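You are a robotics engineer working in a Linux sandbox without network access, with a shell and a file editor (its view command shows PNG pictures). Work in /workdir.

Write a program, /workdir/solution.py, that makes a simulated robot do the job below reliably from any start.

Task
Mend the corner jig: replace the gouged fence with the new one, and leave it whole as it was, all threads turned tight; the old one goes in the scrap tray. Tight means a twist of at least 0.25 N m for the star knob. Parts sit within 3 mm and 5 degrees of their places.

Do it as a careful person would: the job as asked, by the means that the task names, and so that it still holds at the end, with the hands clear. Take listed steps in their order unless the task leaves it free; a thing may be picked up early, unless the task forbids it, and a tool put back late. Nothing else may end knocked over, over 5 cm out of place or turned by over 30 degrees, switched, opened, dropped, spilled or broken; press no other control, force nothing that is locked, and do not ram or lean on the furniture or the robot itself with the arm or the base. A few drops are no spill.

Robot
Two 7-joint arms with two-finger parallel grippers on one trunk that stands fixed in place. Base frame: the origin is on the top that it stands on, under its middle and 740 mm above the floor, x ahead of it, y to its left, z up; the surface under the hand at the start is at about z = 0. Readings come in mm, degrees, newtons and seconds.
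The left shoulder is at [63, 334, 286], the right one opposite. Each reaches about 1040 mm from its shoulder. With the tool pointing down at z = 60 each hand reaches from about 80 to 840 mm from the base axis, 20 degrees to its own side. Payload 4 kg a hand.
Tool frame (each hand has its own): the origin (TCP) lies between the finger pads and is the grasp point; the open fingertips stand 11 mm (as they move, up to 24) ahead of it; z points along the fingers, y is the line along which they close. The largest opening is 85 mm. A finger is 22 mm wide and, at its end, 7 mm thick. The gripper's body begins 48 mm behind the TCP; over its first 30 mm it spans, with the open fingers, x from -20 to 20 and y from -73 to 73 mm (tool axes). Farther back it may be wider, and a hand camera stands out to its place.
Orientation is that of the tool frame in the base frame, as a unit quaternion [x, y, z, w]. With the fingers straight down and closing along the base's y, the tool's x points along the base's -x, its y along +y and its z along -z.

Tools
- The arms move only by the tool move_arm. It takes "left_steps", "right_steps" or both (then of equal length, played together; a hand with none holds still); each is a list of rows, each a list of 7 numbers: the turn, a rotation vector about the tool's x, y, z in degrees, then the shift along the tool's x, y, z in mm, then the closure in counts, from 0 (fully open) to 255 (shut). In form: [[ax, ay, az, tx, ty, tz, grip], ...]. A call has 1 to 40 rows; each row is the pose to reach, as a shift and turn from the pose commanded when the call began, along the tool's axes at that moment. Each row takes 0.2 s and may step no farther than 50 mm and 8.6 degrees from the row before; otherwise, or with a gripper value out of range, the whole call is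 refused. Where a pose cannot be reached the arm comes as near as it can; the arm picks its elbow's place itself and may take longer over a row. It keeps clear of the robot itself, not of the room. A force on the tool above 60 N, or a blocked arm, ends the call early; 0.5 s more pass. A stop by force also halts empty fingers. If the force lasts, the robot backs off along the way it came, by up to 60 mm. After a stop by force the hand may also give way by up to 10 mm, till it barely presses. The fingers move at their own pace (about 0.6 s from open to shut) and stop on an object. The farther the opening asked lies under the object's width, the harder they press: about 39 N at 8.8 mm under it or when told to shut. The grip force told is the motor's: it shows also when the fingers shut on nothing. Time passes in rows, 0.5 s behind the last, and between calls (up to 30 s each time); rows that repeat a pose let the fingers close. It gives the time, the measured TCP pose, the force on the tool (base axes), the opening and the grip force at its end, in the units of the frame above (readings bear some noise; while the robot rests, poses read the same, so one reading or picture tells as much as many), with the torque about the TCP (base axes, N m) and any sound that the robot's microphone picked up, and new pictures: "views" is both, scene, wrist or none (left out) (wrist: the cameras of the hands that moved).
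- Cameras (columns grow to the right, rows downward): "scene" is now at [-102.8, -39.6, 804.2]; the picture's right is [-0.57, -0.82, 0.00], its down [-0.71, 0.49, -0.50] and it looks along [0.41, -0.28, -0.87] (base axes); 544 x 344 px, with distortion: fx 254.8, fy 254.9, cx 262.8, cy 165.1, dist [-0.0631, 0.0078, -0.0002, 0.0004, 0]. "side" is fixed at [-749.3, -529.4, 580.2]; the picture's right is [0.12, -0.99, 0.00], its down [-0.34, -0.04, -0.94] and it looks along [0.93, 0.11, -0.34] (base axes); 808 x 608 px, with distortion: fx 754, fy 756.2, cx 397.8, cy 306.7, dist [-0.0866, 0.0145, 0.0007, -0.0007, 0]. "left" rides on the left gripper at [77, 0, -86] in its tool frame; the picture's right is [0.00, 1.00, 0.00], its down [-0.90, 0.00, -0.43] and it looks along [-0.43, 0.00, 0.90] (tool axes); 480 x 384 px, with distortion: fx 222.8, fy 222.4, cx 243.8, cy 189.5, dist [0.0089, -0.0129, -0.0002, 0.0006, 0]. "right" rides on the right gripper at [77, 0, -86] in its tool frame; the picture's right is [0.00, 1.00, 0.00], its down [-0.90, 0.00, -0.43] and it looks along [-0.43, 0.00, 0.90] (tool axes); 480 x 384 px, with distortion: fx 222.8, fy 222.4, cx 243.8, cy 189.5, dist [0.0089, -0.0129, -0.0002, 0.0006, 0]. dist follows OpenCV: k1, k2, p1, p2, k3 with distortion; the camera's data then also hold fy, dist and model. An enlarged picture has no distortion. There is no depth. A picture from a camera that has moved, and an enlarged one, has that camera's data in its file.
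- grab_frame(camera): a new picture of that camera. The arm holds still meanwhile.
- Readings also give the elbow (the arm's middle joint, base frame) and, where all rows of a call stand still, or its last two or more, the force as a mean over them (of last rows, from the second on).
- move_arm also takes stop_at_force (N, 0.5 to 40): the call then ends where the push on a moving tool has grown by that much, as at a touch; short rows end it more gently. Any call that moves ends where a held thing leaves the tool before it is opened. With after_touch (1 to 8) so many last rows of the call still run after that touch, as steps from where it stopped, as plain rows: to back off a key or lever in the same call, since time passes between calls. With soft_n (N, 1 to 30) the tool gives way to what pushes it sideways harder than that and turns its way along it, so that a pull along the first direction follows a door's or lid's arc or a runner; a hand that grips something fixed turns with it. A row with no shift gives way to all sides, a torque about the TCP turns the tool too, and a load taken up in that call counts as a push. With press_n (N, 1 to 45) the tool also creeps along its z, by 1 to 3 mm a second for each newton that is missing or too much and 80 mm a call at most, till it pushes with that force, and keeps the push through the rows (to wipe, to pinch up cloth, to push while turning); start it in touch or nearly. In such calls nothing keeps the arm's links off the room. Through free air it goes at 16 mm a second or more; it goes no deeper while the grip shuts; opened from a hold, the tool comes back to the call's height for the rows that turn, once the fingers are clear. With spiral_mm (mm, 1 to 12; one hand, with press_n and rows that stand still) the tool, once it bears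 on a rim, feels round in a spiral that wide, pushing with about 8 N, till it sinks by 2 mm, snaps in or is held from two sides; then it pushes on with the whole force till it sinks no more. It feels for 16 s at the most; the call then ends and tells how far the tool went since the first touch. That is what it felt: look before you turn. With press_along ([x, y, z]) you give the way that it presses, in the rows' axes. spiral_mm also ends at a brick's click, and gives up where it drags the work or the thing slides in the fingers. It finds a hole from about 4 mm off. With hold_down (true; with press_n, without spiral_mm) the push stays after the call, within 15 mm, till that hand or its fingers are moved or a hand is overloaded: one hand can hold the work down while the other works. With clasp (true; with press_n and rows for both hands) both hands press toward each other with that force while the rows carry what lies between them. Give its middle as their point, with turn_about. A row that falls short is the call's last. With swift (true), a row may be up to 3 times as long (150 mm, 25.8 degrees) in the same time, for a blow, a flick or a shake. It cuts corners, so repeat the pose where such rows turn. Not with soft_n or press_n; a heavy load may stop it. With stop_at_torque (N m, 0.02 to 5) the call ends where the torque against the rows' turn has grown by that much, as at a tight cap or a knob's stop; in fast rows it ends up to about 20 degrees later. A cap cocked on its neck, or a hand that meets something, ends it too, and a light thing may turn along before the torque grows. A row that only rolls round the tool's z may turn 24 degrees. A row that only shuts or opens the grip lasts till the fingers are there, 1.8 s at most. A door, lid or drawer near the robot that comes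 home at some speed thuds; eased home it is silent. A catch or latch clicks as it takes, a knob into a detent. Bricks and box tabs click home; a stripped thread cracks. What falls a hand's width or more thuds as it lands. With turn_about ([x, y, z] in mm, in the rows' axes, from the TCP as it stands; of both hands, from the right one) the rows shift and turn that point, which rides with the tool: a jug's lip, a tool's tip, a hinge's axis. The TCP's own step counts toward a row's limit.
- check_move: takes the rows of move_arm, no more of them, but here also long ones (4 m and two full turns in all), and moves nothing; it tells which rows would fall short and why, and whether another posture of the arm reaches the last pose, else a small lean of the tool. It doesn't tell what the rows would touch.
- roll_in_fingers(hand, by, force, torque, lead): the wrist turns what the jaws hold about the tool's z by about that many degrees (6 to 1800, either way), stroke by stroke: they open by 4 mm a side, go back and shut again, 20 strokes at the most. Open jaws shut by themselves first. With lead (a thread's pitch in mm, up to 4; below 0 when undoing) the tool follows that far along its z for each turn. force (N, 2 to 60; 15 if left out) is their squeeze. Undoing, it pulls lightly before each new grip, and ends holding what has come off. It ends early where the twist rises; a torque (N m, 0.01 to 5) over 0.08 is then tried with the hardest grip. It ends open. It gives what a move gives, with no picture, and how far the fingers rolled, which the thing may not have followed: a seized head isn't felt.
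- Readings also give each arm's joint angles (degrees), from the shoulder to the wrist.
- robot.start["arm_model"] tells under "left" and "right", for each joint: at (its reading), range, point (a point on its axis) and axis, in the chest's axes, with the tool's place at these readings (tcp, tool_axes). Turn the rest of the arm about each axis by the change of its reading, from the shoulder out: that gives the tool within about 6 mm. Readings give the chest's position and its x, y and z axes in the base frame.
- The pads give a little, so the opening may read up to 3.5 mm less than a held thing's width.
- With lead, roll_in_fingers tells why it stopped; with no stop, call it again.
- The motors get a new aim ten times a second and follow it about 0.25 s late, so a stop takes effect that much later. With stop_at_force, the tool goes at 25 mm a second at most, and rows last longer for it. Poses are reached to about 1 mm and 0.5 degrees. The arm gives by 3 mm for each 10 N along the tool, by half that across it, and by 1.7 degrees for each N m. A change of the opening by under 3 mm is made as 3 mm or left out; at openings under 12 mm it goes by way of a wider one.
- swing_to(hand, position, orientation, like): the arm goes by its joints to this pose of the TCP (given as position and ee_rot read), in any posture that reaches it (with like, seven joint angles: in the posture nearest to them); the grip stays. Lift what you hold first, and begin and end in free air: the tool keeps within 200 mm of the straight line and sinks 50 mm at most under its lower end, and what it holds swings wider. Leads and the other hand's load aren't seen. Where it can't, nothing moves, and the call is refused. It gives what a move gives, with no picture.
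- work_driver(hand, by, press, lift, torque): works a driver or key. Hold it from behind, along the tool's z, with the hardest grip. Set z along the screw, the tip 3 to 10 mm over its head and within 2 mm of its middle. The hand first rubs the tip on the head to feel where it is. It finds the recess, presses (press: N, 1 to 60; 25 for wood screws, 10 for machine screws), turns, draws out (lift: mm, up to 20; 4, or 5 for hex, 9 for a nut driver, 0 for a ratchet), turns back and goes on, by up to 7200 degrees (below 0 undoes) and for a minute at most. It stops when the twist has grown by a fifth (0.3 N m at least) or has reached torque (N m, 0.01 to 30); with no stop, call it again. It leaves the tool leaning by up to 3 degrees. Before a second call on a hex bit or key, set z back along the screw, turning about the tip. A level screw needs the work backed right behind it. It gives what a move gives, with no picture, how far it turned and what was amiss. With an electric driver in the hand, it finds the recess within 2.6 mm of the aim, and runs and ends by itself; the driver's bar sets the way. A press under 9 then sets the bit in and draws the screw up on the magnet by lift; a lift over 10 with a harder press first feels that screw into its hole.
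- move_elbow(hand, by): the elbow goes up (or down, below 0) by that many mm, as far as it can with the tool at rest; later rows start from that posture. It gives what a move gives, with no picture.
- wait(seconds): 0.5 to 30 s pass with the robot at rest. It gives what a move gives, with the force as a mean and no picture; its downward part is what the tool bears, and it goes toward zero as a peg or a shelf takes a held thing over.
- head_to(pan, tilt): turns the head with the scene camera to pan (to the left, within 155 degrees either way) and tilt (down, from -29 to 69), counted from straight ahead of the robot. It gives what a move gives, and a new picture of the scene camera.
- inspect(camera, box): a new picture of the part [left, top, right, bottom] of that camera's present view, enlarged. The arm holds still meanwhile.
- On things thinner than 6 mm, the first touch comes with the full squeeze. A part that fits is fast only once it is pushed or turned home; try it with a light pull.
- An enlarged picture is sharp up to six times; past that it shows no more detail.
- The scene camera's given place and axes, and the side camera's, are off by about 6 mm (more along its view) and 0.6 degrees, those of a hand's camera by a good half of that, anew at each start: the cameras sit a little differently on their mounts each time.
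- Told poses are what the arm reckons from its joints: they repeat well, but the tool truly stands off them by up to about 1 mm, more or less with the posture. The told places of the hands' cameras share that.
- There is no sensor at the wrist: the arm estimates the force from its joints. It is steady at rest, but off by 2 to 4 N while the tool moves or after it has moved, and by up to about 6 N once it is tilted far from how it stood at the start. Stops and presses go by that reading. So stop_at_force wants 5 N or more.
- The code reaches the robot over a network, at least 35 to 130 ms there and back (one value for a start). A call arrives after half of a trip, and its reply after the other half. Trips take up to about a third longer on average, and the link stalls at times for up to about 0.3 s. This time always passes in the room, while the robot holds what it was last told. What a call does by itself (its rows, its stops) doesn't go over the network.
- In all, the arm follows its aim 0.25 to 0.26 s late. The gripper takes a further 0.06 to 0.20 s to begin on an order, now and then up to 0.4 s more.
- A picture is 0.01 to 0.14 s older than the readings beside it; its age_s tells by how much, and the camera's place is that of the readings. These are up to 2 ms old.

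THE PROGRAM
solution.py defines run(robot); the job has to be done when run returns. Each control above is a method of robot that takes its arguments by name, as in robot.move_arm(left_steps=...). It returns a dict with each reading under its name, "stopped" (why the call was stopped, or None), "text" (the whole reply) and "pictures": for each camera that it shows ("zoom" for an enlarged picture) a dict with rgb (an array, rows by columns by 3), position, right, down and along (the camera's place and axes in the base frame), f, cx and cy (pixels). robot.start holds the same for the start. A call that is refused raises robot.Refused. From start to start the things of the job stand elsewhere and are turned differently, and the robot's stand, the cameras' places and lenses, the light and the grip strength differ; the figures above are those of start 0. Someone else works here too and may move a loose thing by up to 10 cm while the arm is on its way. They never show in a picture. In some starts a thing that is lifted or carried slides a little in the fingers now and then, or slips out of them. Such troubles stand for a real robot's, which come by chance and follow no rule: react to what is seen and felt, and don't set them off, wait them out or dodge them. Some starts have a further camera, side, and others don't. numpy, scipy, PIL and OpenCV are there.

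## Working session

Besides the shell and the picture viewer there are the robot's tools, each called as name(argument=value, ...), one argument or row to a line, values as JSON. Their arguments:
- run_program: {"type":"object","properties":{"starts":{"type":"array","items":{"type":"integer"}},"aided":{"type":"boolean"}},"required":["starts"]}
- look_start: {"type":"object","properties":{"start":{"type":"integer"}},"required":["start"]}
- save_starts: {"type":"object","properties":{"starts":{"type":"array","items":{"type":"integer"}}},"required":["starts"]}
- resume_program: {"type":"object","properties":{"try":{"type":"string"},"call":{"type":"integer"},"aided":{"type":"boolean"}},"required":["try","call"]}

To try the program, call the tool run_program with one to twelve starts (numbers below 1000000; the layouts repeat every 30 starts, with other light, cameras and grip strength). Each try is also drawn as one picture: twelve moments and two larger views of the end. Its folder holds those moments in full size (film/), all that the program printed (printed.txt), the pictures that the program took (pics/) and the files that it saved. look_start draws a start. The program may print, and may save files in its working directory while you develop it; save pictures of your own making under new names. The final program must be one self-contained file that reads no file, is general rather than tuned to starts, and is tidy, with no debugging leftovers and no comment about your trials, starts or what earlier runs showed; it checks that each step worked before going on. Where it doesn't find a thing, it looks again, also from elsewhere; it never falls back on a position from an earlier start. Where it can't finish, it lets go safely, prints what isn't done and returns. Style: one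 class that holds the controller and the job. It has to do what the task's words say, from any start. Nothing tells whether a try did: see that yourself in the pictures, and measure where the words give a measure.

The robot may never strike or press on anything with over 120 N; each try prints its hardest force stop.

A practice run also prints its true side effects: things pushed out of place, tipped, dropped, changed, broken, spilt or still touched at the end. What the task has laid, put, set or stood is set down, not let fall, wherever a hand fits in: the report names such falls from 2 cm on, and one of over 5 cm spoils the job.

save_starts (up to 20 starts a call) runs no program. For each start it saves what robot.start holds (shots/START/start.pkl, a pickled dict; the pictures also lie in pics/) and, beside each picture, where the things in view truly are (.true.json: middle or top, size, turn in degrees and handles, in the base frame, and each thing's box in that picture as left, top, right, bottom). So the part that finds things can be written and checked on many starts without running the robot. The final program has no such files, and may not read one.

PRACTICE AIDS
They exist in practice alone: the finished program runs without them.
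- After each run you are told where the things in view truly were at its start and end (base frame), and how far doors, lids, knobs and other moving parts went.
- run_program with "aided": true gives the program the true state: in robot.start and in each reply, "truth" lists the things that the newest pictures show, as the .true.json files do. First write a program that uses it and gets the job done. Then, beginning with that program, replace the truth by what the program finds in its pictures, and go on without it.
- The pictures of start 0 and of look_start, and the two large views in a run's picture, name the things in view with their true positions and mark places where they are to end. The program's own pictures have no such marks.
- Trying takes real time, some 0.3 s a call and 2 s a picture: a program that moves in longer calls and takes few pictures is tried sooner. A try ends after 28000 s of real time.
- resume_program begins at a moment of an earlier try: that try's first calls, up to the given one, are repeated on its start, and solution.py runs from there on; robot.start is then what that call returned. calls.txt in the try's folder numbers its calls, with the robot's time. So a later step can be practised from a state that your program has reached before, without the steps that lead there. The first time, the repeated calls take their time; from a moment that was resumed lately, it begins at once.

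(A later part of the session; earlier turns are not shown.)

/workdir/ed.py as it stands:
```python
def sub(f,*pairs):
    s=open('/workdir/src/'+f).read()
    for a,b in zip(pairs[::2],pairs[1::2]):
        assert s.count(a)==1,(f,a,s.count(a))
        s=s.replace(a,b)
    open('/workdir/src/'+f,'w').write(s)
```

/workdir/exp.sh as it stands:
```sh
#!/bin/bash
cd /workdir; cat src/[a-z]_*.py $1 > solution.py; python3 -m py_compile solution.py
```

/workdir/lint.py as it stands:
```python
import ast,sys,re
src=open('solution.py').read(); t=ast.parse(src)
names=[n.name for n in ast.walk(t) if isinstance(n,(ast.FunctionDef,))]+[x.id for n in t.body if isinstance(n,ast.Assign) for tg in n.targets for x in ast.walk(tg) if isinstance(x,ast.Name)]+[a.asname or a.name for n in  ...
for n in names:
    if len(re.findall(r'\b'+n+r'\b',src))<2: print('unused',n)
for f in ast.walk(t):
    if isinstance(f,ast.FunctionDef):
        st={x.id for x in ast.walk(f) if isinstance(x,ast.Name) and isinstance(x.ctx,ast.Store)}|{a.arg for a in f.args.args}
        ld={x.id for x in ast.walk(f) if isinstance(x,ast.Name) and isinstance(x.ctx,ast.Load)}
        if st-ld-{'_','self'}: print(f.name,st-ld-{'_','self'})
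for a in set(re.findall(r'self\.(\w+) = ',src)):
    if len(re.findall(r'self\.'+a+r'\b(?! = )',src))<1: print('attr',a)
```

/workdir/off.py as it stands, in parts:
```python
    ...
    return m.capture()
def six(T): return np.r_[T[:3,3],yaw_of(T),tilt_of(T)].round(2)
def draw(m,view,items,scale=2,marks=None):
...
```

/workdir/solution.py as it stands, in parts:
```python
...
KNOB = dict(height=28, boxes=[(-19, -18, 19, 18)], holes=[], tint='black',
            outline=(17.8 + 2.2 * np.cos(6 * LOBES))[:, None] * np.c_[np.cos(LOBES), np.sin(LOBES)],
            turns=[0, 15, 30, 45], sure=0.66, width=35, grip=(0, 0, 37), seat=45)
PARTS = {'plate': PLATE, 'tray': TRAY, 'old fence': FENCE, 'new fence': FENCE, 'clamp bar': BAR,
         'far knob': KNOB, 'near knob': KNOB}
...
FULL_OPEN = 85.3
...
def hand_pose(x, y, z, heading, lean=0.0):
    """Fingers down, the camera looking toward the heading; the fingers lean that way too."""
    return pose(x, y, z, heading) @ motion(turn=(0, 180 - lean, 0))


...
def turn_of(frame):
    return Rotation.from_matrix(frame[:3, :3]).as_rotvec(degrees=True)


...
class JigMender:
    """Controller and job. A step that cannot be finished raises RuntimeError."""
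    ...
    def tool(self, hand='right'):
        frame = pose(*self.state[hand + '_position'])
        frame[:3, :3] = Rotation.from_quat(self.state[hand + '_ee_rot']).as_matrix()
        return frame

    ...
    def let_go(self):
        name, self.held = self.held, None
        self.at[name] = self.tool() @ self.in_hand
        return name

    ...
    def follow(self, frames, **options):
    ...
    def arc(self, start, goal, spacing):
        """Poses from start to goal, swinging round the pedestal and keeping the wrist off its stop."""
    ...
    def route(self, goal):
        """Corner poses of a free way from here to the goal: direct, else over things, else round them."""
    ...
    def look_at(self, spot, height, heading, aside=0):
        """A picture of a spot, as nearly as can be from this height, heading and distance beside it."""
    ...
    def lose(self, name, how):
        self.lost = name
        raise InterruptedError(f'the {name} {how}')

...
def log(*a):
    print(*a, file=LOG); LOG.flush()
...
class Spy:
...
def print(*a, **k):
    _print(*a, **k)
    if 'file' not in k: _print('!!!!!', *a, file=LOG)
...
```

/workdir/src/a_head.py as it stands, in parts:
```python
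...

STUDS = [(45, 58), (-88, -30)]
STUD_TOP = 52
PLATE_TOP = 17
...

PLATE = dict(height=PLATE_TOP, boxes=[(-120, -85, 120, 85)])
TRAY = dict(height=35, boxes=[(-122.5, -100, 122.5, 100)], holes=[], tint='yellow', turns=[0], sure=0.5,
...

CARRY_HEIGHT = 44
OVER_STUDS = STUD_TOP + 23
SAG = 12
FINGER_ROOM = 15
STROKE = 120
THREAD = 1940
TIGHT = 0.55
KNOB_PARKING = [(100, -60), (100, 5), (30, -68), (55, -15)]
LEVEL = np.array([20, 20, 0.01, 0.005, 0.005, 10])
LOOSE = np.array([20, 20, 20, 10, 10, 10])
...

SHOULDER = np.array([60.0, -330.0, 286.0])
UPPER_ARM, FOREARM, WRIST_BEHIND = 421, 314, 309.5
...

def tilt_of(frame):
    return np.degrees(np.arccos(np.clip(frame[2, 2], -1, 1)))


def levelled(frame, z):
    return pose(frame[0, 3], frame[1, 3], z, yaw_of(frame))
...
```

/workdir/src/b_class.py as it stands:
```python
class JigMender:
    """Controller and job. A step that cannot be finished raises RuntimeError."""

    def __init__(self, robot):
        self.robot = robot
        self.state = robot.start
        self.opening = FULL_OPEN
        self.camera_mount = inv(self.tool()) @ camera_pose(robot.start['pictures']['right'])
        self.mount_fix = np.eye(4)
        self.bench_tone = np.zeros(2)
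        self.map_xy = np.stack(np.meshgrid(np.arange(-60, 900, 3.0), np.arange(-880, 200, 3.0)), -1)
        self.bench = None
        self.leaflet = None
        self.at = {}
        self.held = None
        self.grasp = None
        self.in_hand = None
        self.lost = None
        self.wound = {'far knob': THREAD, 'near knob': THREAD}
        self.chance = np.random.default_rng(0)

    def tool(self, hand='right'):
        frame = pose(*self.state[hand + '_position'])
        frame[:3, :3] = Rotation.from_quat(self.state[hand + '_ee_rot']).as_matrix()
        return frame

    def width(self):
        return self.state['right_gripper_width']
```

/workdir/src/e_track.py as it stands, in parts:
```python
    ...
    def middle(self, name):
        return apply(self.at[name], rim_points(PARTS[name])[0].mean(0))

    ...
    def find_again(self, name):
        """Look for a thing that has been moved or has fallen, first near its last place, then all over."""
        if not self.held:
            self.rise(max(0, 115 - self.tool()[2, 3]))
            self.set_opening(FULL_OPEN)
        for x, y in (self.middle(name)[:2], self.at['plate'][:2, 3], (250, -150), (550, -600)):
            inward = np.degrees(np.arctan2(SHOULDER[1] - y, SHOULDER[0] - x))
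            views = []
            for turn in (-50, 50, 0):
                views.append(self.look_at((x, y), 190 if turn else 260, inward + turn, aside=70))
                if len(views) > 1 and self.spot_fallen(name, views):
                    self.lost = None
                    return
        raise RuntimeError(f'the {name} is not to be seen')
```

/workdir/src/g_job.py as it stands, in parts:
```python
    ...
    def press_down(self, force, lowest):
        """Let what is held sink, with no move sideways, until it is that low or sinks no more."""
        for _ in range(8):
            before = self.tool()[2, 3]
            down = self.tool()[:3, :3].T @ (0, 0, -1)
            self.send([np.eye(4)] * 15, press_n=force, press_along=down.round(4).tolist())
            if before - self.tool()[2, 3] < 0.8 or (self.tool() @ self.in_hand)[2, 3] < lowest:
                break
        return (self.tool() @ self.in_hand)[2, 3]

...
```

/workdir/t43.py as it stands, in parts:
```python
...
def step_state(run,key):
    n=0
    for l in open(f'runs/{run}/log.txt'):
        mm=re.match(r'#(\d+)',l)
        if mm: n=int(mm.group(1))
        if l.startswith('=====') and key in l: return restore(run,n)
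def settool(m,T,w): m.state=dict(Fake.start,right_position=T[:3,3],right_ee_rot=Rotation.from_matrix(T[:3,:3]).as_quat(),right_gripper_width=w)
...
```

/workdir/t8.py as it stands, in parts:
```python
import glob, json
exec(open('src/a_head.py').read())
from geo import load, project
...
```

View /workdir/runs/024_start71/film.png

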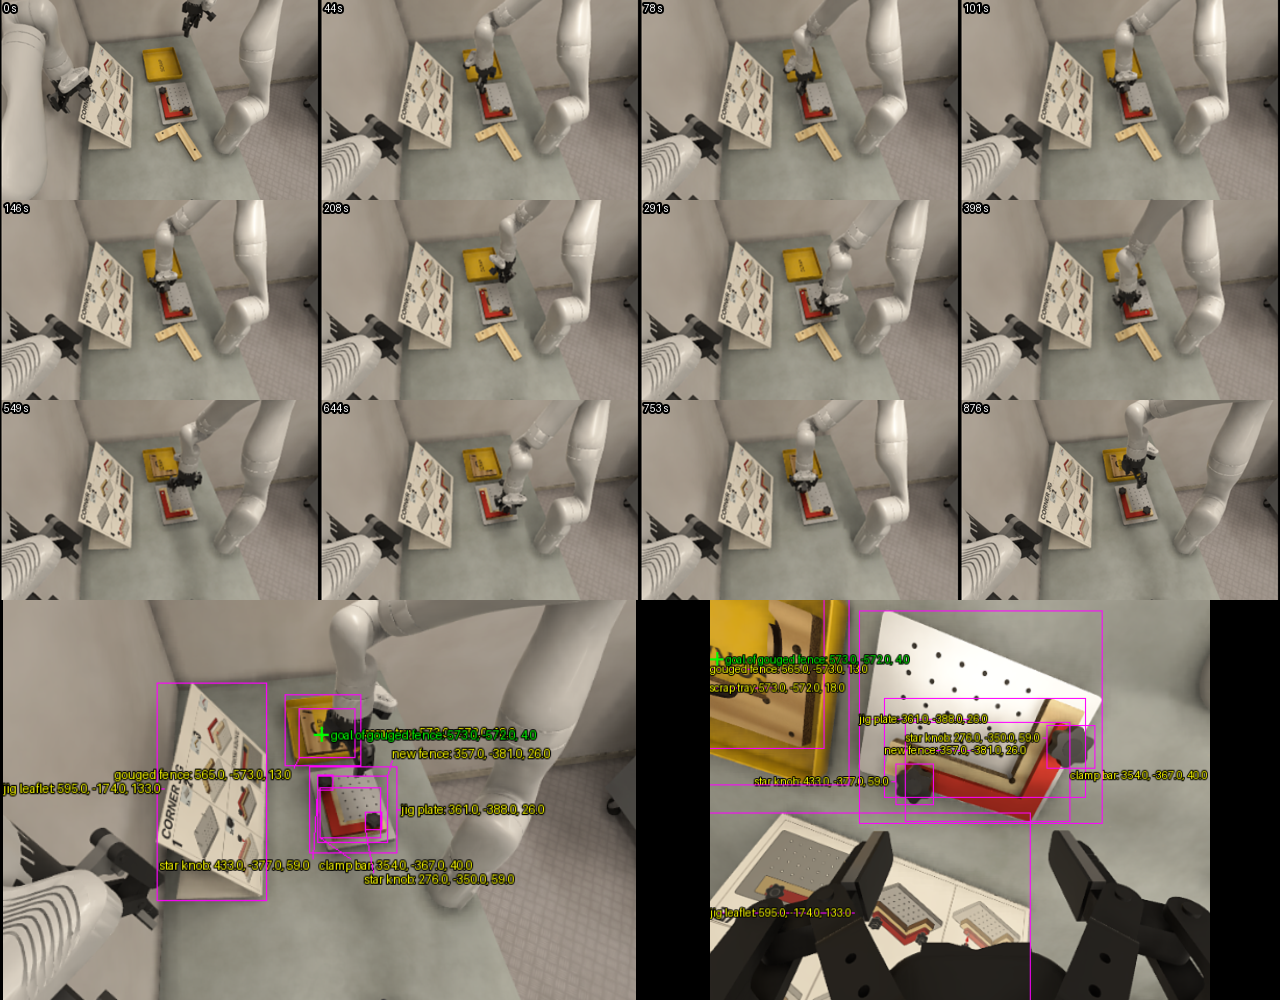

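```bash
cd /workdir && python3 - <<'EOF'
from ed import sub
sub('a_head.py','''STUDS = [(45, 58), (-88, -30)]
''','''# The jig, in the axes of its plate.
STUDS = [(45, 58), (-88, -30)]
''','''PLATE = dict(height=PLATE_TOP''','''# Shapes: boxes fill a thing's footprint, and outline and holes make the rim of its top face.
# Seeing: tint is its colour, turns are tried for a start, sure is the share of the rim that has to be found.
# Handling: width lies between the pads, grip is the usual place of the TCP, seat its height in the jig.
PLATE = dict(height=PLATE_TOP''',
'''CARRY_HEIGHT = 44
OVER_STUDS = STUD_TOP + 23
SAG = 12
FINGER_ROOM = 15
STROKE = 120
THREAD = 1940
TIGHT = 0.55
KNOB_PARKING = [(100, -60), (100, 5), (30, -68), (55, -15)]
LEVEL''','''CARRY_HEIGHT = 44           # of a load's underside
OVER_STUDS = STUD_TOP + 23
SAG = 12                    # allowed for a load that slides down in the fingers
FINGER_ROOM = 15            # opening beyond a thing's width
STROKE = 120                # turn of a knob with one grip
THREAD = 1940               # turn of a knob from the stud's tip down to the bar
TIGHT = 0.55                # N m
KNOB_PARKING = [(100, -60), (100, 5), (30, -68), (55, -15)]
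LOOKOUTS = [(250, -150), (550, -600), (200, 50), (250, -550)]  # spread over the bench within reach

# How far a fit may shift and turn a thing, along and about three axes.
LEVEL''','''SHOULDER = np.array''','''# The right arm.
SHOULDER = np.array''','''def tilt_of(frame):
    return np.degrees(np.arccos(np.clip(frame[2, 2], -1, 1)))


''','')
sub('z_dev.py','def six(T)','def tilt_of(frame): return np.degrees(np.arccos(np.clip(frame[2, 2], -1, 1)))\ndef six(T)')
sub('b_class.py','''    """Controller and job. A step that cannot be finished raises RuntimeError."""
''','''    """Controller and job. A step raises InterruptedError to be taken up again, RuntimeError to give up."""
''','''        self.at = {}
        self.held = None
        self.grasp = None
        self.in_hand = None
        self.lost = None
        self.wound = {'far knob': THREAD, 'near knob': THREAD}
''','''        self.at = {}            # the poses of things, by name
        self.held = None        # the name of what the fingers hold
        self.grasp = None       # its pose in the tool frame as it was taken
        self.in_hand = None     # the same as last seen
        self.lost = None        # the name of a thing that has to be looked for
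        self.wound = {'far knob': THREAD, 'near knob': THREAD}
''')
sub('e_track.py',"(self.middle(name)[:2], self.at['plate'][:2, 3], (250, -150), (550, -600))","(self.middle(name)[:2], self.at['plate'][:2, 3], *LOOKOUTS)")
sub('g_job.py','''        for _ in range(8):
            try:
                if self.lost''','''        for _ in range(12):
            try:
                if self.lost''')
EOF
sed -i 's/^def six(T)/def tilt_of(frame): return np.degrees(np.arccos(np.clip(frame[2, 2], -1, 1)))\ndef six(T)/' off.py; ./build.sh final; python3 lint.py; awk 'length>120{print FILENAME":"NR": "length}' solution.py; grep -n -i "note\|truth\|open(\|pickle\|start " solution.py; sed -n 14,62p solution.py; sed -n '/def scrap/,/def press_down/p' solution.py; tail -22 solution.py
```

```text
1228 solution.py
unused __init__
522:        start = self.tool()
525:        return self.follow([start @ motion(step[:3, 3] * k / count, turn_of(step) * k / count)
588:        """Poses from start to goal, swinging round the pedestal and keeping the wrist off its stop."""
607:        start = self.tool()
657:        start = self.tool('left')
730:        """Note the plate's new pose; what lies on it has gone along."""
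895:        part, start = PARTS[name], self.tool()
953:        start = self.tool() @ self.in_hand
1117:        start = next((tool for tool in tools if self.can_grip(tool, KNOB, solids)), tools[0])
from scipy.spatial.transform import Rotation

# The jig, in the axes of its plate.
STUDS = [(45, 58), (-88, -30)]
STUD_TOP = 52
PLATE_TOP = 17
STAR_UNDERSIDE = 17
GRID = np.array([(u, v, PLATE_TOP) for u in range(-40, 86, 25) for v in range(-65, 11, 25)], float)
LOBES = np.radians(np.arange(0, 360, 7.5))

# Shapes: boxes fill a thing's footprint, and outline and holes make the rim of its top face.
# Seeing: tint is its colour, turns are tried for a start, sure is the share of the rim that has to be found.
# Handling: width lies between the pads, grip is the usual place of the TCP, seat its height in the jig.
PLATE = dict(height=PLATE_TOP, boxes=[(-120, -85, 120, 85)])
TRAY = dict(height=35, boxes=[(-122.5, -100, 122.5, 100)], holes=[], tint='yellow', turns=[0], sure=0.5,
            outline=[(-121, -98.5), (121, -98.5), (121, 98.5), (-121, 98.5)])
FENCE = dict(height=18, boxes=[(-100, 30, 85, 70), (-100, -65, -60, 70)], holes=STUDS, tint='wood',
             outline=[(-100, 70), (-100, -65), (-60, -65), (-60, 30), (85, 30), (85, 70)],
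             turns=[0], sure=0.5, width=40, grip=(-35, 50, 28), seat=17)
BAR = dict(height=10, boxes=[(-100, 46, 62, 70), (-100, -47, -76, 70)], holes=STUDS, tint='red',
           outline=[(-100, 70), (-100, -47), (-76, -47), (-76, 46), (62, 46), (62, 70)],
           turns=[0], sure=0.5, width=24, grip=(-40, 58, 26.5), seat=35)
KNOB = dict(height=28, boxes=[(-19, -18, 19, 18)], holes=[], tint='black',
            outline=(17.8 + 2.2 * np.cos(6 * LOBES))[:, None] * np.c_[np.cos(LOBES), np.sin(LOBES)],
            turns=[0, 15, 30, 45], sure=0.66, width=35, grip=(0, 0, 37), seat=45)
PARTS = {'plate': PLATE, 'tray': TRAY, 'old fence': FENCE, 'new fence': FENCE, 'clamp bar': BAR,
         'far knob': KNOB, 'near knob': KNOB}
LEAFLET = np.array([(u, v, z) for u in (-210, 210) for v, z in ((-96, 0), (50, 265), (96, 0))], float)

CARRY_HEIGHT = 44           # of a load's underside
OVER_STUDS = STUD_TOP + 23
SAG = 12                    # allowed for a load that slides down in the fingers
FINGER_ROOM = 15            # opening beyond a thing's width
STROKE = 120                # turn of a knob with one grip
THREAD = 1940               # turn of a knob from the stud's tip down to the bar
TIGHT = 0.55                # N m
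KNOB_PARKING = [(100, -60), (100, 5), (30, -68), (55, -15)]
LOOKOUTS = [(250, -150), (550, -600), (200, 50), (250, -550)]  # spread over the bench within reach

# How far a fit may shift and turn a thing, along and about three axes.
LEVEL = np.array([20, 20, 0.01, 0.005, 0.005, 10])
LOOSE = np.array([20, 20, 20, 10, 10, 10])
BETWEEN_PADS = np.array([8, 0.5, 8, 0.3, 8, 0.3])

# The right arm.
SHOULDER = np.array([60.0, -330.0, 286.0])
UPPER_ARM, FOREARM, WRIST_BEHIND = 421, 314, 309.5
FULL_OPEN = 85.3

    def scrap(self, name):
        """Lay a fence in the tray, and see that it lies there."""
        def place():
            places = [self.at['tray'] @ pose(yaw=turn) @ pose(7.5, -10, 4) for turn in (0, 180)]
            return min(places, key=lambda place: abs(twist_of(place @ inv(self.in_hand))))

        if self.held:
            self.find_again('tray')
        if self.held or not self.in_tray(name):
            self.pick(name)
            view = self.carry_to(place())
            if not self.confirm('tray', [self.covered(view, self.tool(), self.load_blocks())], LEVEL / 10):
                raise InterruptedError('the tray was not where it had been')
            self.lower_onto(place())
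        view = self.look_at(self.at['tray'][:3, 3], 160, yaw_of(self.tool()), aside=40)
        if not self.confirm('tray', [view]):
            self.lose('tray', 'was not where it had been')
        if not self.confirm(name, [view]) or not self.in_tray(name):
            self.lose(name, 'does not lie in the tray')

    def press_down(self, force, lowest):
                ('scrap the gouged fence', self.scrap, 'old fence'),
                ('fit the new fence', self.mount, 'new fence'),
                ('put back the clamp bar', self.mount, 'clamp bar'),
                ('tighten the near knob', self.tighten, 'near knob'),
                ('tighten the far knob', self.tighten, 'far knob'),
                ('check the work', self.inspect)]

    def run(self):
        steps = self.plan()
        try:
            while steps:
                self.persist(*steps[0][1:])
                steps.pop(0)
            print('The jig is mended and the gouged fence is in the scrap tray.')
        except (RuntimeError, self.robot.Refused) as trouble:
            print(f'Stopped: {trouble}. Not done: {", ".join(step[0] for step in steps)}.')
        finally:
            self.withdraw()


def run(robot):
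    JigMender(robot).run()
```

```bash
cd /workdir && cp solution.py old/final_a.py && cat > e11.py <<'EOF'
import os
class Dropper(JigMender):
    def travel(self, goal):
        key = (self.held, 'old fence' in self.at and self.at['old fence'][2, 3] < 10)
        far = norm(goal[:2, 3] - self.tool()[:2, 3]) > 100
        if not (self.held and PARTS[self.held] is not KNOB and far and key not in self.done):
            return JigMender.travel(self, goal)
        self.done.add(key)
        corners = self.route(goal)
        frames = [frame for a, b in zip(corners, corners[1:]) if norm(a - b) > 0.1 for frame in self.arc(a, b, 30)]
        k = int(self.dice.uniform(0.15, 0.9) * len(frames))
        self.follow(frames[:max(k - 4, 0)])
        back = inv(self.tool()); part = frames[max(k - 4, 0):k + 2]
        wide = int(255 * (1 - (PARTS[self.held]['width'] + 12) / FULL_OPEN))
        rows = [[*turn_of(back @ f).tolist(), *(back @ f)[:3, 3].tolist(), wide if i >= len(part) - 3 else 255] for i, f in enumerate(part)]
        log('DROP', self.held, k, len(frames))
        self.state = self.robot.move_arm(right_steps=rows + rows[-1:] * 2)
        self.opening = PARTS[self.held]['width'] + 12
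        self.lose(self.let_go(), 'was dropped on purpose')
def run(robot):
    spy = Spy(robot); m = Dropper(spy); spy.m = m
    m.done = set(); m.dice = np.random.default_rng(int(os.getpid()) + int(time.time()))
    m.run()
EOF
./exp.sh e11.py; cat > t47.py <<'EOF'
from t43 import *
for d in sorted(glob.glob('runs/024_*')):
    m=step_state(d[5:],'scrap the'); m.opening=85.3; settool(m,m.at['plate']@hand_pose(0,0,150,180),85.3); out=[]
    m.travel=lambda T:out.append(round(T[2,3])); m.capture=lambda:None; m.covered=lambda *a:None
    for x,y in LOOKOUTS:
        inward=np.degrees(np.arctan2(SHOULDER[1]-y,SHOULDER[0]-x))
        for turn in (-50,50,0):
            try: m.look_at((x,y),190 if turn else 260,inward+turn,aside=70)
            except InterruptedError: out.append('none')
    print(d[5:],out)
EOF
python3 t47.py
```

```text
024_start43 [190, 190, 260, 190, 190, 260, 190, 190, 260, 190, 190, 260]
024_start46 [190, 190, 260, 190, 190, 260, 190, 190, 260, 190, 190, 260]
024_start53 [190, 190, 260, 190, 190, 260, 190, 190, 260, 190, 190, 260]
024_start54 [190, 190, 260, 190, 190, 260, 190, 190, 260, 190, 190, 260]
024_start60 [190, 190, 260, 190, 190, 260, 190, 190, 260, 190, 190, 260]
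024_start61 [190, 190, 260, 190, 190, 260, 190, 190, 260, 190, 190, 260]
024_start64 [190, 190, 260, 190, 190, 260, 190, 190, 260, 190, 190, 260]
024_start66 [190, 190, 260, 190, 190, 260, 190, 190, 260, 190, 190, 260]
024_start67 [190, 190, 260, 190, 190, 260, 190, 190, 260, 190, 190, 260]
024_start68 [190, 190, 260, 190, 190, 260, 190, 190, 260, 190, 190, 260]
024_start69 [190, 190, 260, 190, 190, 260, 190, 190, 260, 190, 190, 260]
024_start71 [190, 190, 260, 190, 190, 260, 190, 190, 260, 190, 190, 260]
```

run_program(
  starts=[2,3,5,10,12,15,17,19,20,21,22,29],
  aided=true,
)

```text
start 2: the program ran to its end; ended at 1143 s after 597 calls; force stops 0; side effects: none; picture: runs/025_start2/film.png
truly, at the start (base frame, mm): new fence middle [188.0, -44.0, 9.0], turned 138.0 degrees; clamp bar middle [356.0, -367.0, 40.0], turned -45.0 degrees; star knob middle [434.0, -379.0, 59.0], turned -45.0 degrees; star knob middle [278.0, -347.0, 59.0], turned -45.0 degrees; gouged fence middle [358.0, -381.0, 26.0], turned -45.0 degrees; scrap tray top [573.0, -572.0, 4.0], turned -45.0 degrees; jig leaflet middle [535.0, -111.0, 133.0], turned -46.0 degrees; jig plate middle [361.0, -388.0, 26.0], turned -45.0 degrees; scrap tray middle [573.0, -572.0, 18.0], turned -45.0 degrees
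truly, at the end (base frame, mm): new fence middle [357.0, -382.0, 26.0], turned -44.0 degrees; clamp bar middle [355.0, -367.0, 40.0], turned -45.0 degrees; star knob middle [314.0, -612.0, 17.0], turned 49.0 degrees; star knob middle [277.0, -348.0, 59.0], turned 6.0 degrees; gouged fence middle [570.0, -578.0, 13.0], turned -45.0 degrees; jig plate middle [361.0, -389.0, 26.0], turned -45.0 degrees; scrap tray middle [573.0, -572.0, 18.0], turned -45.0 degrees; jig leaflet middle [536.0, -110.0, 133.0], turned -46.0 degrees
the old fence was dropped on purpose; trying again
the new fence was dropped on purpose; trying again
the near knob was not where it had been; trying again
the far knob was not where it had been; trying again
the far knob was not where it had been; trying again
the far knob was not where it had been; trying again
the far knob was not where it had been; trying again
the far knob was not where it had been; trying again
the far knob caught on something; trying again
the far knob was not where it had been; trying again
the far knob was not where it had been; trying again
the far knob was not where it had been; trying again
Stopped: the fingers cannot get at the far knob. Not done: tighten the far knob, check the work.

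start 3: the program ran to its end; ended at 1129 s after 628 calls; force stops 0; side effects: none; picture: runs/025_start3/film.png
truly, at the start (base frame, mm): new fence middle [199.0, -126.0, 9.0], turned -30.0 degrees; clamp bar middle [356.0, -367.0, 40.0], turned -45.0 degrees; star knob middle [434.0, -379.0, 59.0], turned -45.0 degrees; star knob middle [278.0, -347.0, 59.0], turned -45.0 degrees; gouged fence middle [358.0, -381.0, 26.0], turned -45.0 degrees; scrap tray top [573.0, -572.0, 4.0], turned -45.0 degrees; jig plate middle [361.0, -388.0, 26.0], turned -45.0 degrees; scrap tray middle [573.0, -572.0, 18.0], turned -45.0 degrees; jig leaflet middle [600.0, -244.0, 133.0], turned -48.0 degrees
truly, at the end (base frame, mm): new fence middle [359.0, -381.0, 26.0], turned -45.0 degrees; clamp bar middle [357.0, -367.0, 40.0], turned -45.0 degrees; star knob middle [397.0, -502.0, 34.0], turned -39.0 degrees; star knob middle [279.0, -347.0, 59.0], turned 121.0 degrees; gouged fence middle [568.0, -576.0, 13.0], turned -45.0 degrees; scrap tray top [573.0, -572.0, 4.0], turned -45.0 degrees; jig plate middle [362.0, -388.0, 26.0], turned -45.0 degrees
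the clamp bar was dropped on purpose; trying again
the old fence was dropped on purpose; trying again
the new fence was dropped on purpose; trying again
the clamp bar was dropped on purpose; trying again
the far knob was not where it had been; trying again
the far knob was not where it had been; trying again
the far knob was not where it had been; trying again
the far knob was not where it had been; trying again
the far knob was not where it had been; trying again
the far knob was not where it had been; trying again
the far knob was not where it had been; trying again
the far knob was not where it had been; trying again
the far knob was not where it had been; trying again
the far knob was not where it had been; trying again
the far knob was not where it had been; trying again
the far knob was not where it had been; trying again
Stopped: too many tries went wrong. Not done: tighten the far knob, check the work.

start 5: the program ran to its end; ended at 1040 s after 588 calls; force stops 0; side effects: none; picture: runs/025_start5/film.png
truly, at the start (base frame, mm): new fence middle [230.0, -112.0, 9.0], turned -102.0 degrees; clamp bar middle [391.0, -402.0, 40.0], turned -45.0 degrees; star knob middle [469.0, -414.0, 59.0], turned -45.0 degrees; star knob middle [313.0, -383.0, 59.0], turned -45.0 degrees; gouged fence middle [393.0, -417.0, 26.0], turned -45.0 degrees; scrap tray top [609.0, -608.0, 4.0], turned -45.0 degrees; jig plate middle [397.0, -424.0, 26.0], turned -45.0 degrees; jig leaflet middle [611.0, -296.0, 133.0], turned -42.0 degrees; scrap tray middle [609.0, -608.0, 18.0], turned -45.0 degrees
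truly, at the end (base frame, mm): new fence middle [393.0, -416.0, 26.0], turned -45.0 degrees; clamp bar middle [390.0, -401.0, 40.0], turned -45.0 degrees; star knob middle [469.0, -413.0, 59.0], turned 172.0 degrees; star knob middle [312.0, -382.0, 59.0], turned 60.0 degrees; gouged fence middle [609.0, -617.0, 13.0], turned -45.0 degrees; scrap tray top [609.0, -608.0, 4.0], turned -45.0 degrees; jig plate middle [396.0, -423.0, 26.0], turned -45.0 degrees; jig leaflet middle [611.0, -296.0, 133.0], turned -42.0 degrees; scrap tray middle [609.0, -608.0, 18.0], turned -45.0 degrees
the clamp bar was dropped on purpose; trying again
the old fence was dropped on purpose; trying again
the new fence was dropped on purpose; trying again
the clamp bar was dropped on purpose; trying again
The jig is mended and the gouged fence is in the scrap tray.

start 10: the program ran to its end; ended at 910 s after 527 calls; force stops 0; side effects: none; picture: runs/025_start10/film.png
truly, at the start (base frame, mm): new fence middle [186.0, -195.0, 9.0], turned -85.0 degrees; clamp bar middle [356.0, -367.0, 40.0], turned -45.0 degrees; star knob middle [434.0, -379.0, 59.0], turned -45.0 degrees; star knob middle [278.0, -347.0, 59.0], turned -45.0 degrees; gouged fence middle [358.0, -381.0, 26.0], turned -45.0 degrees; scrap tray top [573.0, -572.0, 4.0], turned -45.0 degrees; jig plate middle [361.0, -388.0, 26.0], turned -45.0 degrees; jig leaflet middle [614.0, -271.0, 133.0], turned -41.0 degrees; scrap tray middle [573.0, -572.0, 18.0], turned -45.0 degrees
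truly, at the end (base frame, mm): new fence middle [357.0, -381.0, 26.0], turned -44.0 degrees; clamp bar middle [355.0, -367.0, 40.0], turned -44.0 degrees; star knob middle [390.0, -512.0, 32.0], turned -2.0 degrees; star knob middle [277.0, -348.0, 59.0], turned 62.0 degrees; gouged fence middle [568.0, -576.0, 13.0], turned -45.0 degrees; scrap tray top [573.0, -572.0, 4.0], turned -45.0 degrees; jig plate middle [361.0, -388.0, 26.0], turned -44.0 degrees; jig leaflet middle [614.0, -271.0, 133.0], turned -41.0 degrees; scrap tray middle [573.0, -572.0, 18.0], turned -45.0 degrees
the clamp bar was dropped on purpose; trying again
the old fence was dropped on purpose; trying again
the new fence had to be laid down for a better grip; trying again
the new fence was dropped on purpose; trying again
the clamp bar was dropped on purpose; trying again
the far knob was not where it had been; trying again
the far knob was not where it had been; trying again
the far knob was not where it had been; trying again
the far knob was not where it had been; trying again
Stopped: the fingers cannot get at the far knob. Not done: tighten the far knob, check the work.

start 12: the program ran to its end; ended at 951 s after 560 calls; force stops 0; side effects: none; picture: runs/025_start12/film.png
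truly, at the start (base frame, mm): new fence middle [152.0, -140.0, 9.0], turned 136.0 degrees; clamp bar middle [356.0, -367.0, 40.0], turned -45.0 degrees; star knob middle [434.0, -379.0, 59.0], turned -45.0 degrees; star knob middle [278.0, -347.0, 59.0], turned -45.0 degrees; gouged fence middle [358.0, -381.0, 26.0], turned -45.0 degrees; scrap tray top [573.0, -572.0, 4.0], turned -45.0 degrees; scrap tray middle [573.0, -572.0, 18.0], turned -45.0 degrees; jig plate middle [361.0, -388.0, 26.0], turned -45.0 degrees; jig leaflet middle [633.0, -277.0, 133.0], turned -55.0 degrees
truly, at the end (base frame, mm): new fence middle [357.0, -383.0, 26.0], turned -44.0 degrees; clamp bar middle [354.0, -368.0, 40.0], turned -44.0 degrees; star knob middle [433.0, -380.0, 59.0], turned 52.0 degrees; star knob middle [276.0, -349.0, 59.0], turned 54.0 degrees; gouged fence middle [571.0, -577.0, 13.0], turned -45.0 degrees; scrap tray top [573.0, -572.0, 4.0], turned -45.0 degrees; jig plate middle [360.0, -390.0, 26.0], turned -44.0 degrees; jig leaflet middle [633.0, -277.0, 133.0], turned -55.0 degrees; scrap tray middle [573.0, -572.0, 18.0], turned -45.0 degrees
the old fence was dropped on purpose; trying again
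the new fence was dropped on purpose; trying again
the new fence had to be laid down for a better grip; trying again
The jig is mended and the gouged fence is in the scrap tray.

start 15: the program ran to its end; ended at 687 s after 401 calls; force stops 1, the hardest at 60 N; side effects: none; picture: runs/025_start15/film.png
truly, at the start (base frame, mm): new fence middle [168.0, -146.0, 9.0], turned -133.0 degrees; clamp bar middle [356.0, -367.0, 40.0], turned -45.0 degrees; star knob middle [434.0, -379.0, 59.0], turned -45.0 degrees; star knob middle [278.0, -347.0, 59.0], turned -45.0 degrees; gouged fence middle [358.0, -381.0, 26.0], turned -45.0 degrees; scrap tray top [573.0, -572.0, 4.0], turned -45.0 degrees; scrap tray middle [573.0, -572.0, 18.0], turned -45.0 degrees; jig plate middle [361.0, -388.0, 26.0], turned -45.0 degrees; jig leaflet middle [548.0, -166.0, 133.0], turned -39.0 degrees
truly, at the end (base frame, mm): new fence middle [168.0, -146.0, 9.0], turned -133.0 degrees; clamp bar middle [357.0, -310.0, 15.0], turned -42.0 degrees; star knob middle [391.0, -503.0, 31.0], turned 15.0 degrees; star knob middle [435.0, -456.0, 31.0], turned 15.0 degrees; gouged fence middle [357.0, -383.0, 26.0], turned -45.0 degrees; scrap tray top [573.0, -572.0, 4.0], turned -45.0 degrees; jig leaflet middle [548.0, -166.0, 133.0], turned -39.0 degrees; jig plate middle [361.0, -390.0, 26.0], turned -45.0 degrees; scrap tray middle [573.0, -572.0, 18.0], turned -45.0 degrees
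the clamp bar was dropped on purpose; trying again
the clamp bar has been moved; trying again
the clamp bar could not be reached, the fingers met something; trying again
the clamp bar has been moved; trying again
the clamp bar could not be reached, the fingers met something; trying again
the clamp bar could not be reached, the fingers met something; trying again
the clamp bar could not be reached, the fingers met something; trying again
the clamp bar could not be reached, the fingers met something; trying again
the clamp bar could not be reached, the fingers met something; trying again
the clamp bar could not be reached, the fingers met something; trying again
the clamp bar could not be reached, the fingers met something; trying again
the clamp bar could not be reached, the fingers met something; trying again
Stopped: too many tries went wrong. Not done: take off the clamp bar, scrap the gouged fence, fit the new fence, put back the clamp bar, tighten the near knob, tighten the far knob, check the work.

start 17: the program ran to its end; ended at 889 s after 534 calls; force stops 0; side effects: none; picture: runs/025_start17/film.png
truly, at the start (base frame, mm): new fence middle [207.0, -58.0, 9.0], turned 15.0 degrees; clamp bar middle [356.0, -367.0, 40.0], turned -45.0 degrees; star knob middle [434.0, -379.0, 59.0], turned -45.0 degrees; star knob middle [278.0, -347.0, 59.0], turned -45.0 degrees; gouged fence middle [358.0, -381.0, 26.0], turned -45.0 degrees; scrap tray top [573.0, -572.0, 4.0], turned -45.0 degrees; scrap tray middle [573.0, -572.0, 18.0], turned -45.0 degrees; jig leaflet middle [618.0, -227.0, 133.0], turned -36.0 degrees; jig plate middle [361.0, -388.0, 26.0], turned -45.0 degrees
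truly, at the end (base frame, mm): new fence middle [359.0, -382.0, 26.0], turned -45.0 degrees; clamp bar middle [357.0, -368.0, 40.0], turned -45.0 degrees; star knob middle [435.0, -380.0, 59.0], turned 56.0 degrees; star knob middle [279.0, -348.0, 59.0], turned 65.0 degrees; gouged fence middle [573.0, -581.0, 13.0], turned -44.0 degrees; scrap tray top [573.0, -572.0, 4.0], turned -45.0 degrees; jig plate middle [362.0, -389.0, 26.0], turned -45.0 degrees; jig leaflet middle [618.0, -227.0, 133.0], turned -36.0 degrees; scrap tray middle [573.0, -572.0, 18.0], turned -45.0 degrees
the old fence was dropped on purpose; trying again
the new fence was dropped on purpose; trying again
The jig is mended and the gouged fence is in the scrap tray.

start 19: the program ran to its end; ended at 998 s after 597 calls; force stops 0; side effects: none; picture: runs/025_start19/film.png
truly, at the start (base frame, mm): new fence middle [172.0, -196.0, 9.0], turned 173.0 degrees; clamp bar middle [427.0, -437.0, 40.0], turned -45.0 degrees; star knob middle [505.0, -450.0, 59.0], turned -45.0 degrees; star knob middle [349.0, -418.0, 59.0], turned -45.0 degrees; gouged fence middle [429.0, -452.0, 26.0], turned -45.0 degrees; scrap tray top [644.0, -643.0, 4.0], turned -45.0 degrees; jig plate middle [432.0, -459.0, 26.0], turned -45.0 degrees; jig leaflet middle [585.0, -208.0, 133.0], turned -61.0 degrees; scrap tray middle [644.0, -643.0, 18.0], turned -45.0 degrees
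truly, at the end (base frame, mm): new fence middle [428.0, -452.0, 26.0], turned -45.0 degrees; clamp bar middle [426.0, -438.0, 40.0], turned -45.0 degrees; star knob middle [504.0, -450.0, 59.0], turned 109.0 degrees; star knob middle [348.0, -419.0, 59.0], turned 108.0 degrees; gouged fence middle [640.0, -648.0, 13.0], turned -45.0 degrees; scrap tray top [644.0, -643.0, 4.0], turned -45.0 degrees; jig plate middle [432.0, -459.0, 26.0], turned -45.0 degrees; jig leaflet middle [585.0, -208.0, 133.0], turned -61.0 degrees; scrap tray middle [644.0, -643.0, 18.0], turned -45.0 degrees
the clamp bar was dropped on purpose; trying again
the old fence was dropped on purpose; trying again
the new fence was dropped on purpose; trying again
the new fence had to be laid down for a better grip; trying again
the clamp bar slipped out of the fingers; trying again
the clamp bar was dropped on purpose; trying again
The jig is mended and the gouged fence is in the scrap tray.

start 20: the program ran to its end; ended at 902 s after 550 calls; force stops 0; side effects: none; picture: runs/025_start20/film.png
truly, at the start (base frame, mm): new fence middle [185.0, -132.0, 9.0], turned 64.0 degrees; clamp bar middle [356.0, -367.0, 40.0], turned -45.0 degrees; star knob middle [434.0, -379.0, 59.0], turned -45.0 degrees; star knob middle [278.0, -347.0, 59.0], turned -45.0 degrees; gouged fence middle [358.0, -381.0, 26.0], turned -45.0 degrees; scrap tray top [573.0, -572.0, 4.0], turned -45.0 degrees; jig leaflet middle [520.0, -113.0, 133.0], turned -44.0 degrees; scrap tray middle [573.0, -572.0, 18.0], turned -45.0 degrees; jig plate middle [361.0, -388.0, 26.0], turned -45.0 degrees
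truly, at the end (base frame, mm): new fence middle [357.0, -381.0, 26.0], turned -45.0 degrees; clamp bar middle [355.0, -367.0, 40.0], turned -45.0 degrees; star knob middle [433.0, -379.0, 59.0], turned 57.0 degrees; star knob middle [277.0, -348.0, 59.0], turned 71.0 degrees; gouged fence middle [575.0, -582.0, 13.0], turned -45.0 degrees; scrap tray top [573.0, -572.0, 4.0], turned -45.0 degrees; jig plate middle [360.0, -389.0, 26.0], turned -45.0 degrees; jig leaflet middle [520.0, -113.0, 133.0], turned -44.0 degrees; scrap tray middle [573.0, -572.0, 18.0], turned -45.0 degrees
the old fence was dropped on purpose; trying again
the new fence had to be laid down for a better grip; trying again
the new fence was dropped on purpose; trying again
The jig is mended and the gouged fence is in the scrap tray.

start 21: the program ran to its end; ended at 876 s after 537 calls; force stops 0; side effects: none; picture: runs/025_start21/film.png
truly, at the start (base frame, mm): new fence middle [150.0, -124.0, 9.0], turned -3.0 degrees; clamp bar middle [356.0, -367.0, 40.0], turned -45.0 degrees; star knob middle [434.0, -379.0, 59.0], turned -45.0 degrees; star knob middle [278.0, -347.0, 59.0], turned -45.0 degrees; gouged fence middle [358.0, -381.0, 26.0], turned -45.0 degrees; scrap tray top [573.0, -572.0, 4.0], turned -45.0 degrees; jig plate middle [361.0, -388.0, 26.0], turned -45.0 degrees; scrap tray middle [573.0, -572.0, 18.0], turned -45.0 degrees; jig leaflet middle [556.0, -191.0, 133.0], turned -48.0 degrees
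truly, at the end (base frame, mm): new fence middle [356.0, -381.0, 26.0], turned -44.0 degrees; clamp bar middle [354.0, -366.0, 40.0], turned -44.0 degrees; star knob middle [433.0, -377.0, 59.0], turned 59.0 degrees; star knob middle [276.0, -348.0, 59.0], turned 57.0 degrees; gouged fence middle [572.0, -581.0, 13.0], turned -45.0 degrees; scrap tray top [573.0, -573.0, 4.0], turned -45.0 degrees; jig plate middle [360.0, -387.0, 26.0], turned -44.0 degrees; jig leaflet middle [556.0, -191.0, 133.0], turned -48.0 degrees; scrap tray middle [573.0, -573.0, 18.0], turned -45.0 degrees
the old fence was dropped on purpose; trying again
the new fence was dropped on purpose; trying again
The jig is mended and the gouged fence is in the scrap tray.

start 22: the program ran to its end; ended at 882 s after 524 calls; force stops 0; side effects: none; picture: runs/025_start22/film.png
truly, at the start (base frame, mm): new fence middle [241.0, -137.0, 9.0], turned -57.0 degrees; clamp bar middle [427.0, -437.0, 40.0], turned -45.0 degrees; star knob middle [505.0, -450.0, 59.0], turned -45.0 degrees; star knob middle [349.0, -418.0, 59.0], turned -45.0 degrees; gouged fence middle [428.0, -452.0, 26.0], turned -45.0 degrees; scrap tray top [644.0, -643.0, 4.0], turned -45.0 degrees; jig plate middle [432.0, -459.0, 26.0], turned -45.0 degrees; scrap tray middle [644.0, -643.0, 18.0], turned -45.0 degrees; jig leaflet middle [682.0, -348.0, 133.0], turned -52.0 degrees
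truly, at the end (base frame, mm): new fence middle [428.0, -452.0, 26.0], turned -45.0 degrees; clamp bar middle [430.0, -384.0, 15.0], turned -44.0 degrees; star knob middle [460.0, -572.0, 31.0], turned -165.0 degrees; star knob middle [506.0, -527.0, 31.0], turned 75.0 degrees; gouged fence middle [644.0, -651.0, 13.0], turned -45.0 degrees; scrap tray top [644.0, -643.0, 4.0], turned -45.0 degrees; jig plate middle [432.0, -459.0, 26.0], turned -45.0 degrees; jig leaflet middle [682.0, -348.0, 133.0], turned -52.0 degrees; scrap tray middle [644.0, -643.0, 18.0], turned -45.0 degrees
the clamp bar was dropped on purpose; trying again
the old fence was dropped on purpose; trying again
the new fence was dropped on purpose; trying again
the clamp bar was dropped on purpose; trying again
the clamp bar could not be reached, the fingers met something; trying again
the clamp bar could not be reached, the fingers met something; trying again
the clamp bar could not be reached, the fingers met something; trying again
the clamp bar could not be reached, the fingers met something; trying again
the clamp bar could not be reached, the fingers met something; trying again
the clamp bar could not be reached, the fingers met something; trying again
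the clamp bar could not be reached, the fingers met something; trying again
the clamp bar could not be reached, the fingers met something; trying again
the clamp bar could not be reached, the fingers met something; trying again
the clamp bar could not be reached, the fingers met something; trying again
the clamp bar could not be reached, the fingers met something; trying again
Stopped: too many tries went wrong. Not done: put back the clamp bar, tighten the near knob, tighten the far knob, check the work.

start 29: the program ran to its end; ended at 1156 s after 636 calls; force stops 0; side effects: none; picture: runs/025_start29/film.png
truly, at the start (base frame, mm): new fence middle [234.0, -171.0, 9.0], turned -59.0 degrees; clamp bar middle [356.0, -367.0, 40.0], turned -45.0 degrees; star knob middle [434.0, -379.0, 59.0], turned -45.0 degrees; star knob middle [278.0, -347.0, 59.0], turned -45.0 degrees; gouged fence middle [358.0, -381.0, 26.0], turned -45.0 degrees; scrap tray top [573.0, -572.0, 4.0], turned -45.0 degrees; jig plate middle [361.0, -388.0, 26.0], turned -45.0 degrees; jig leaflet middle [568.0, -182.0, 133.0], turned -53.0 degrees; scrap tray middle [573.0, -572.0, 18.0], turned -45.0 degrees
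truly, at the end (base frame, mm): new fence middle [357.0, -382.0, 26.0], turned -44.0 degrees; clamp bar middle [356.0, -368.0, 40.0], turned -44.0 degrees; star knob middle [397.0, -498.0, 34.0], turned 131.0 degrees; star knob middle [277.0, -350.0, 59.0], turned 61.0 degrees; gouged fence middle [581.0, -568.0, 13.0], turned 134.0 degrees; scrap tray top [573.0, -572.0, 4.0], turned -45.0 degrees; jig plate middle [361.0, -389.0, 26.0], turned -44.0 degrees; jig leaflet middle [568.0, -182.0, 133.0], turned -53.0 degrees; scrap tray middle [573.0, -572.0, 18.0], turned -45.0 degrees
the clamp bar was dropped on purpose; trying again
the old fence was dropped on purpose; trying again
the new fence was dropped on purpose; trying again
the clamp bar was dropped on purpose; trying again
the far knob was not where it had been; trying again
the far knob was not where it had been; trying again
the far knob was not where it had been; trying again
the far knob was not where it had been; trying again
the far knob was not where it had been; trying again
the far knob was not where it had been; trying again
the far knob was not where it had been; trying again
the far knob was not where it had been; trying again
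the far knob was not where it had been; trying again
the far knob was not where it had been; trying again
the far knob was not where it had been; trying again
the far knob caught on something; trying again
Stopped: too many tries went wrong. Not done: tighten the far knob, check the work.
```

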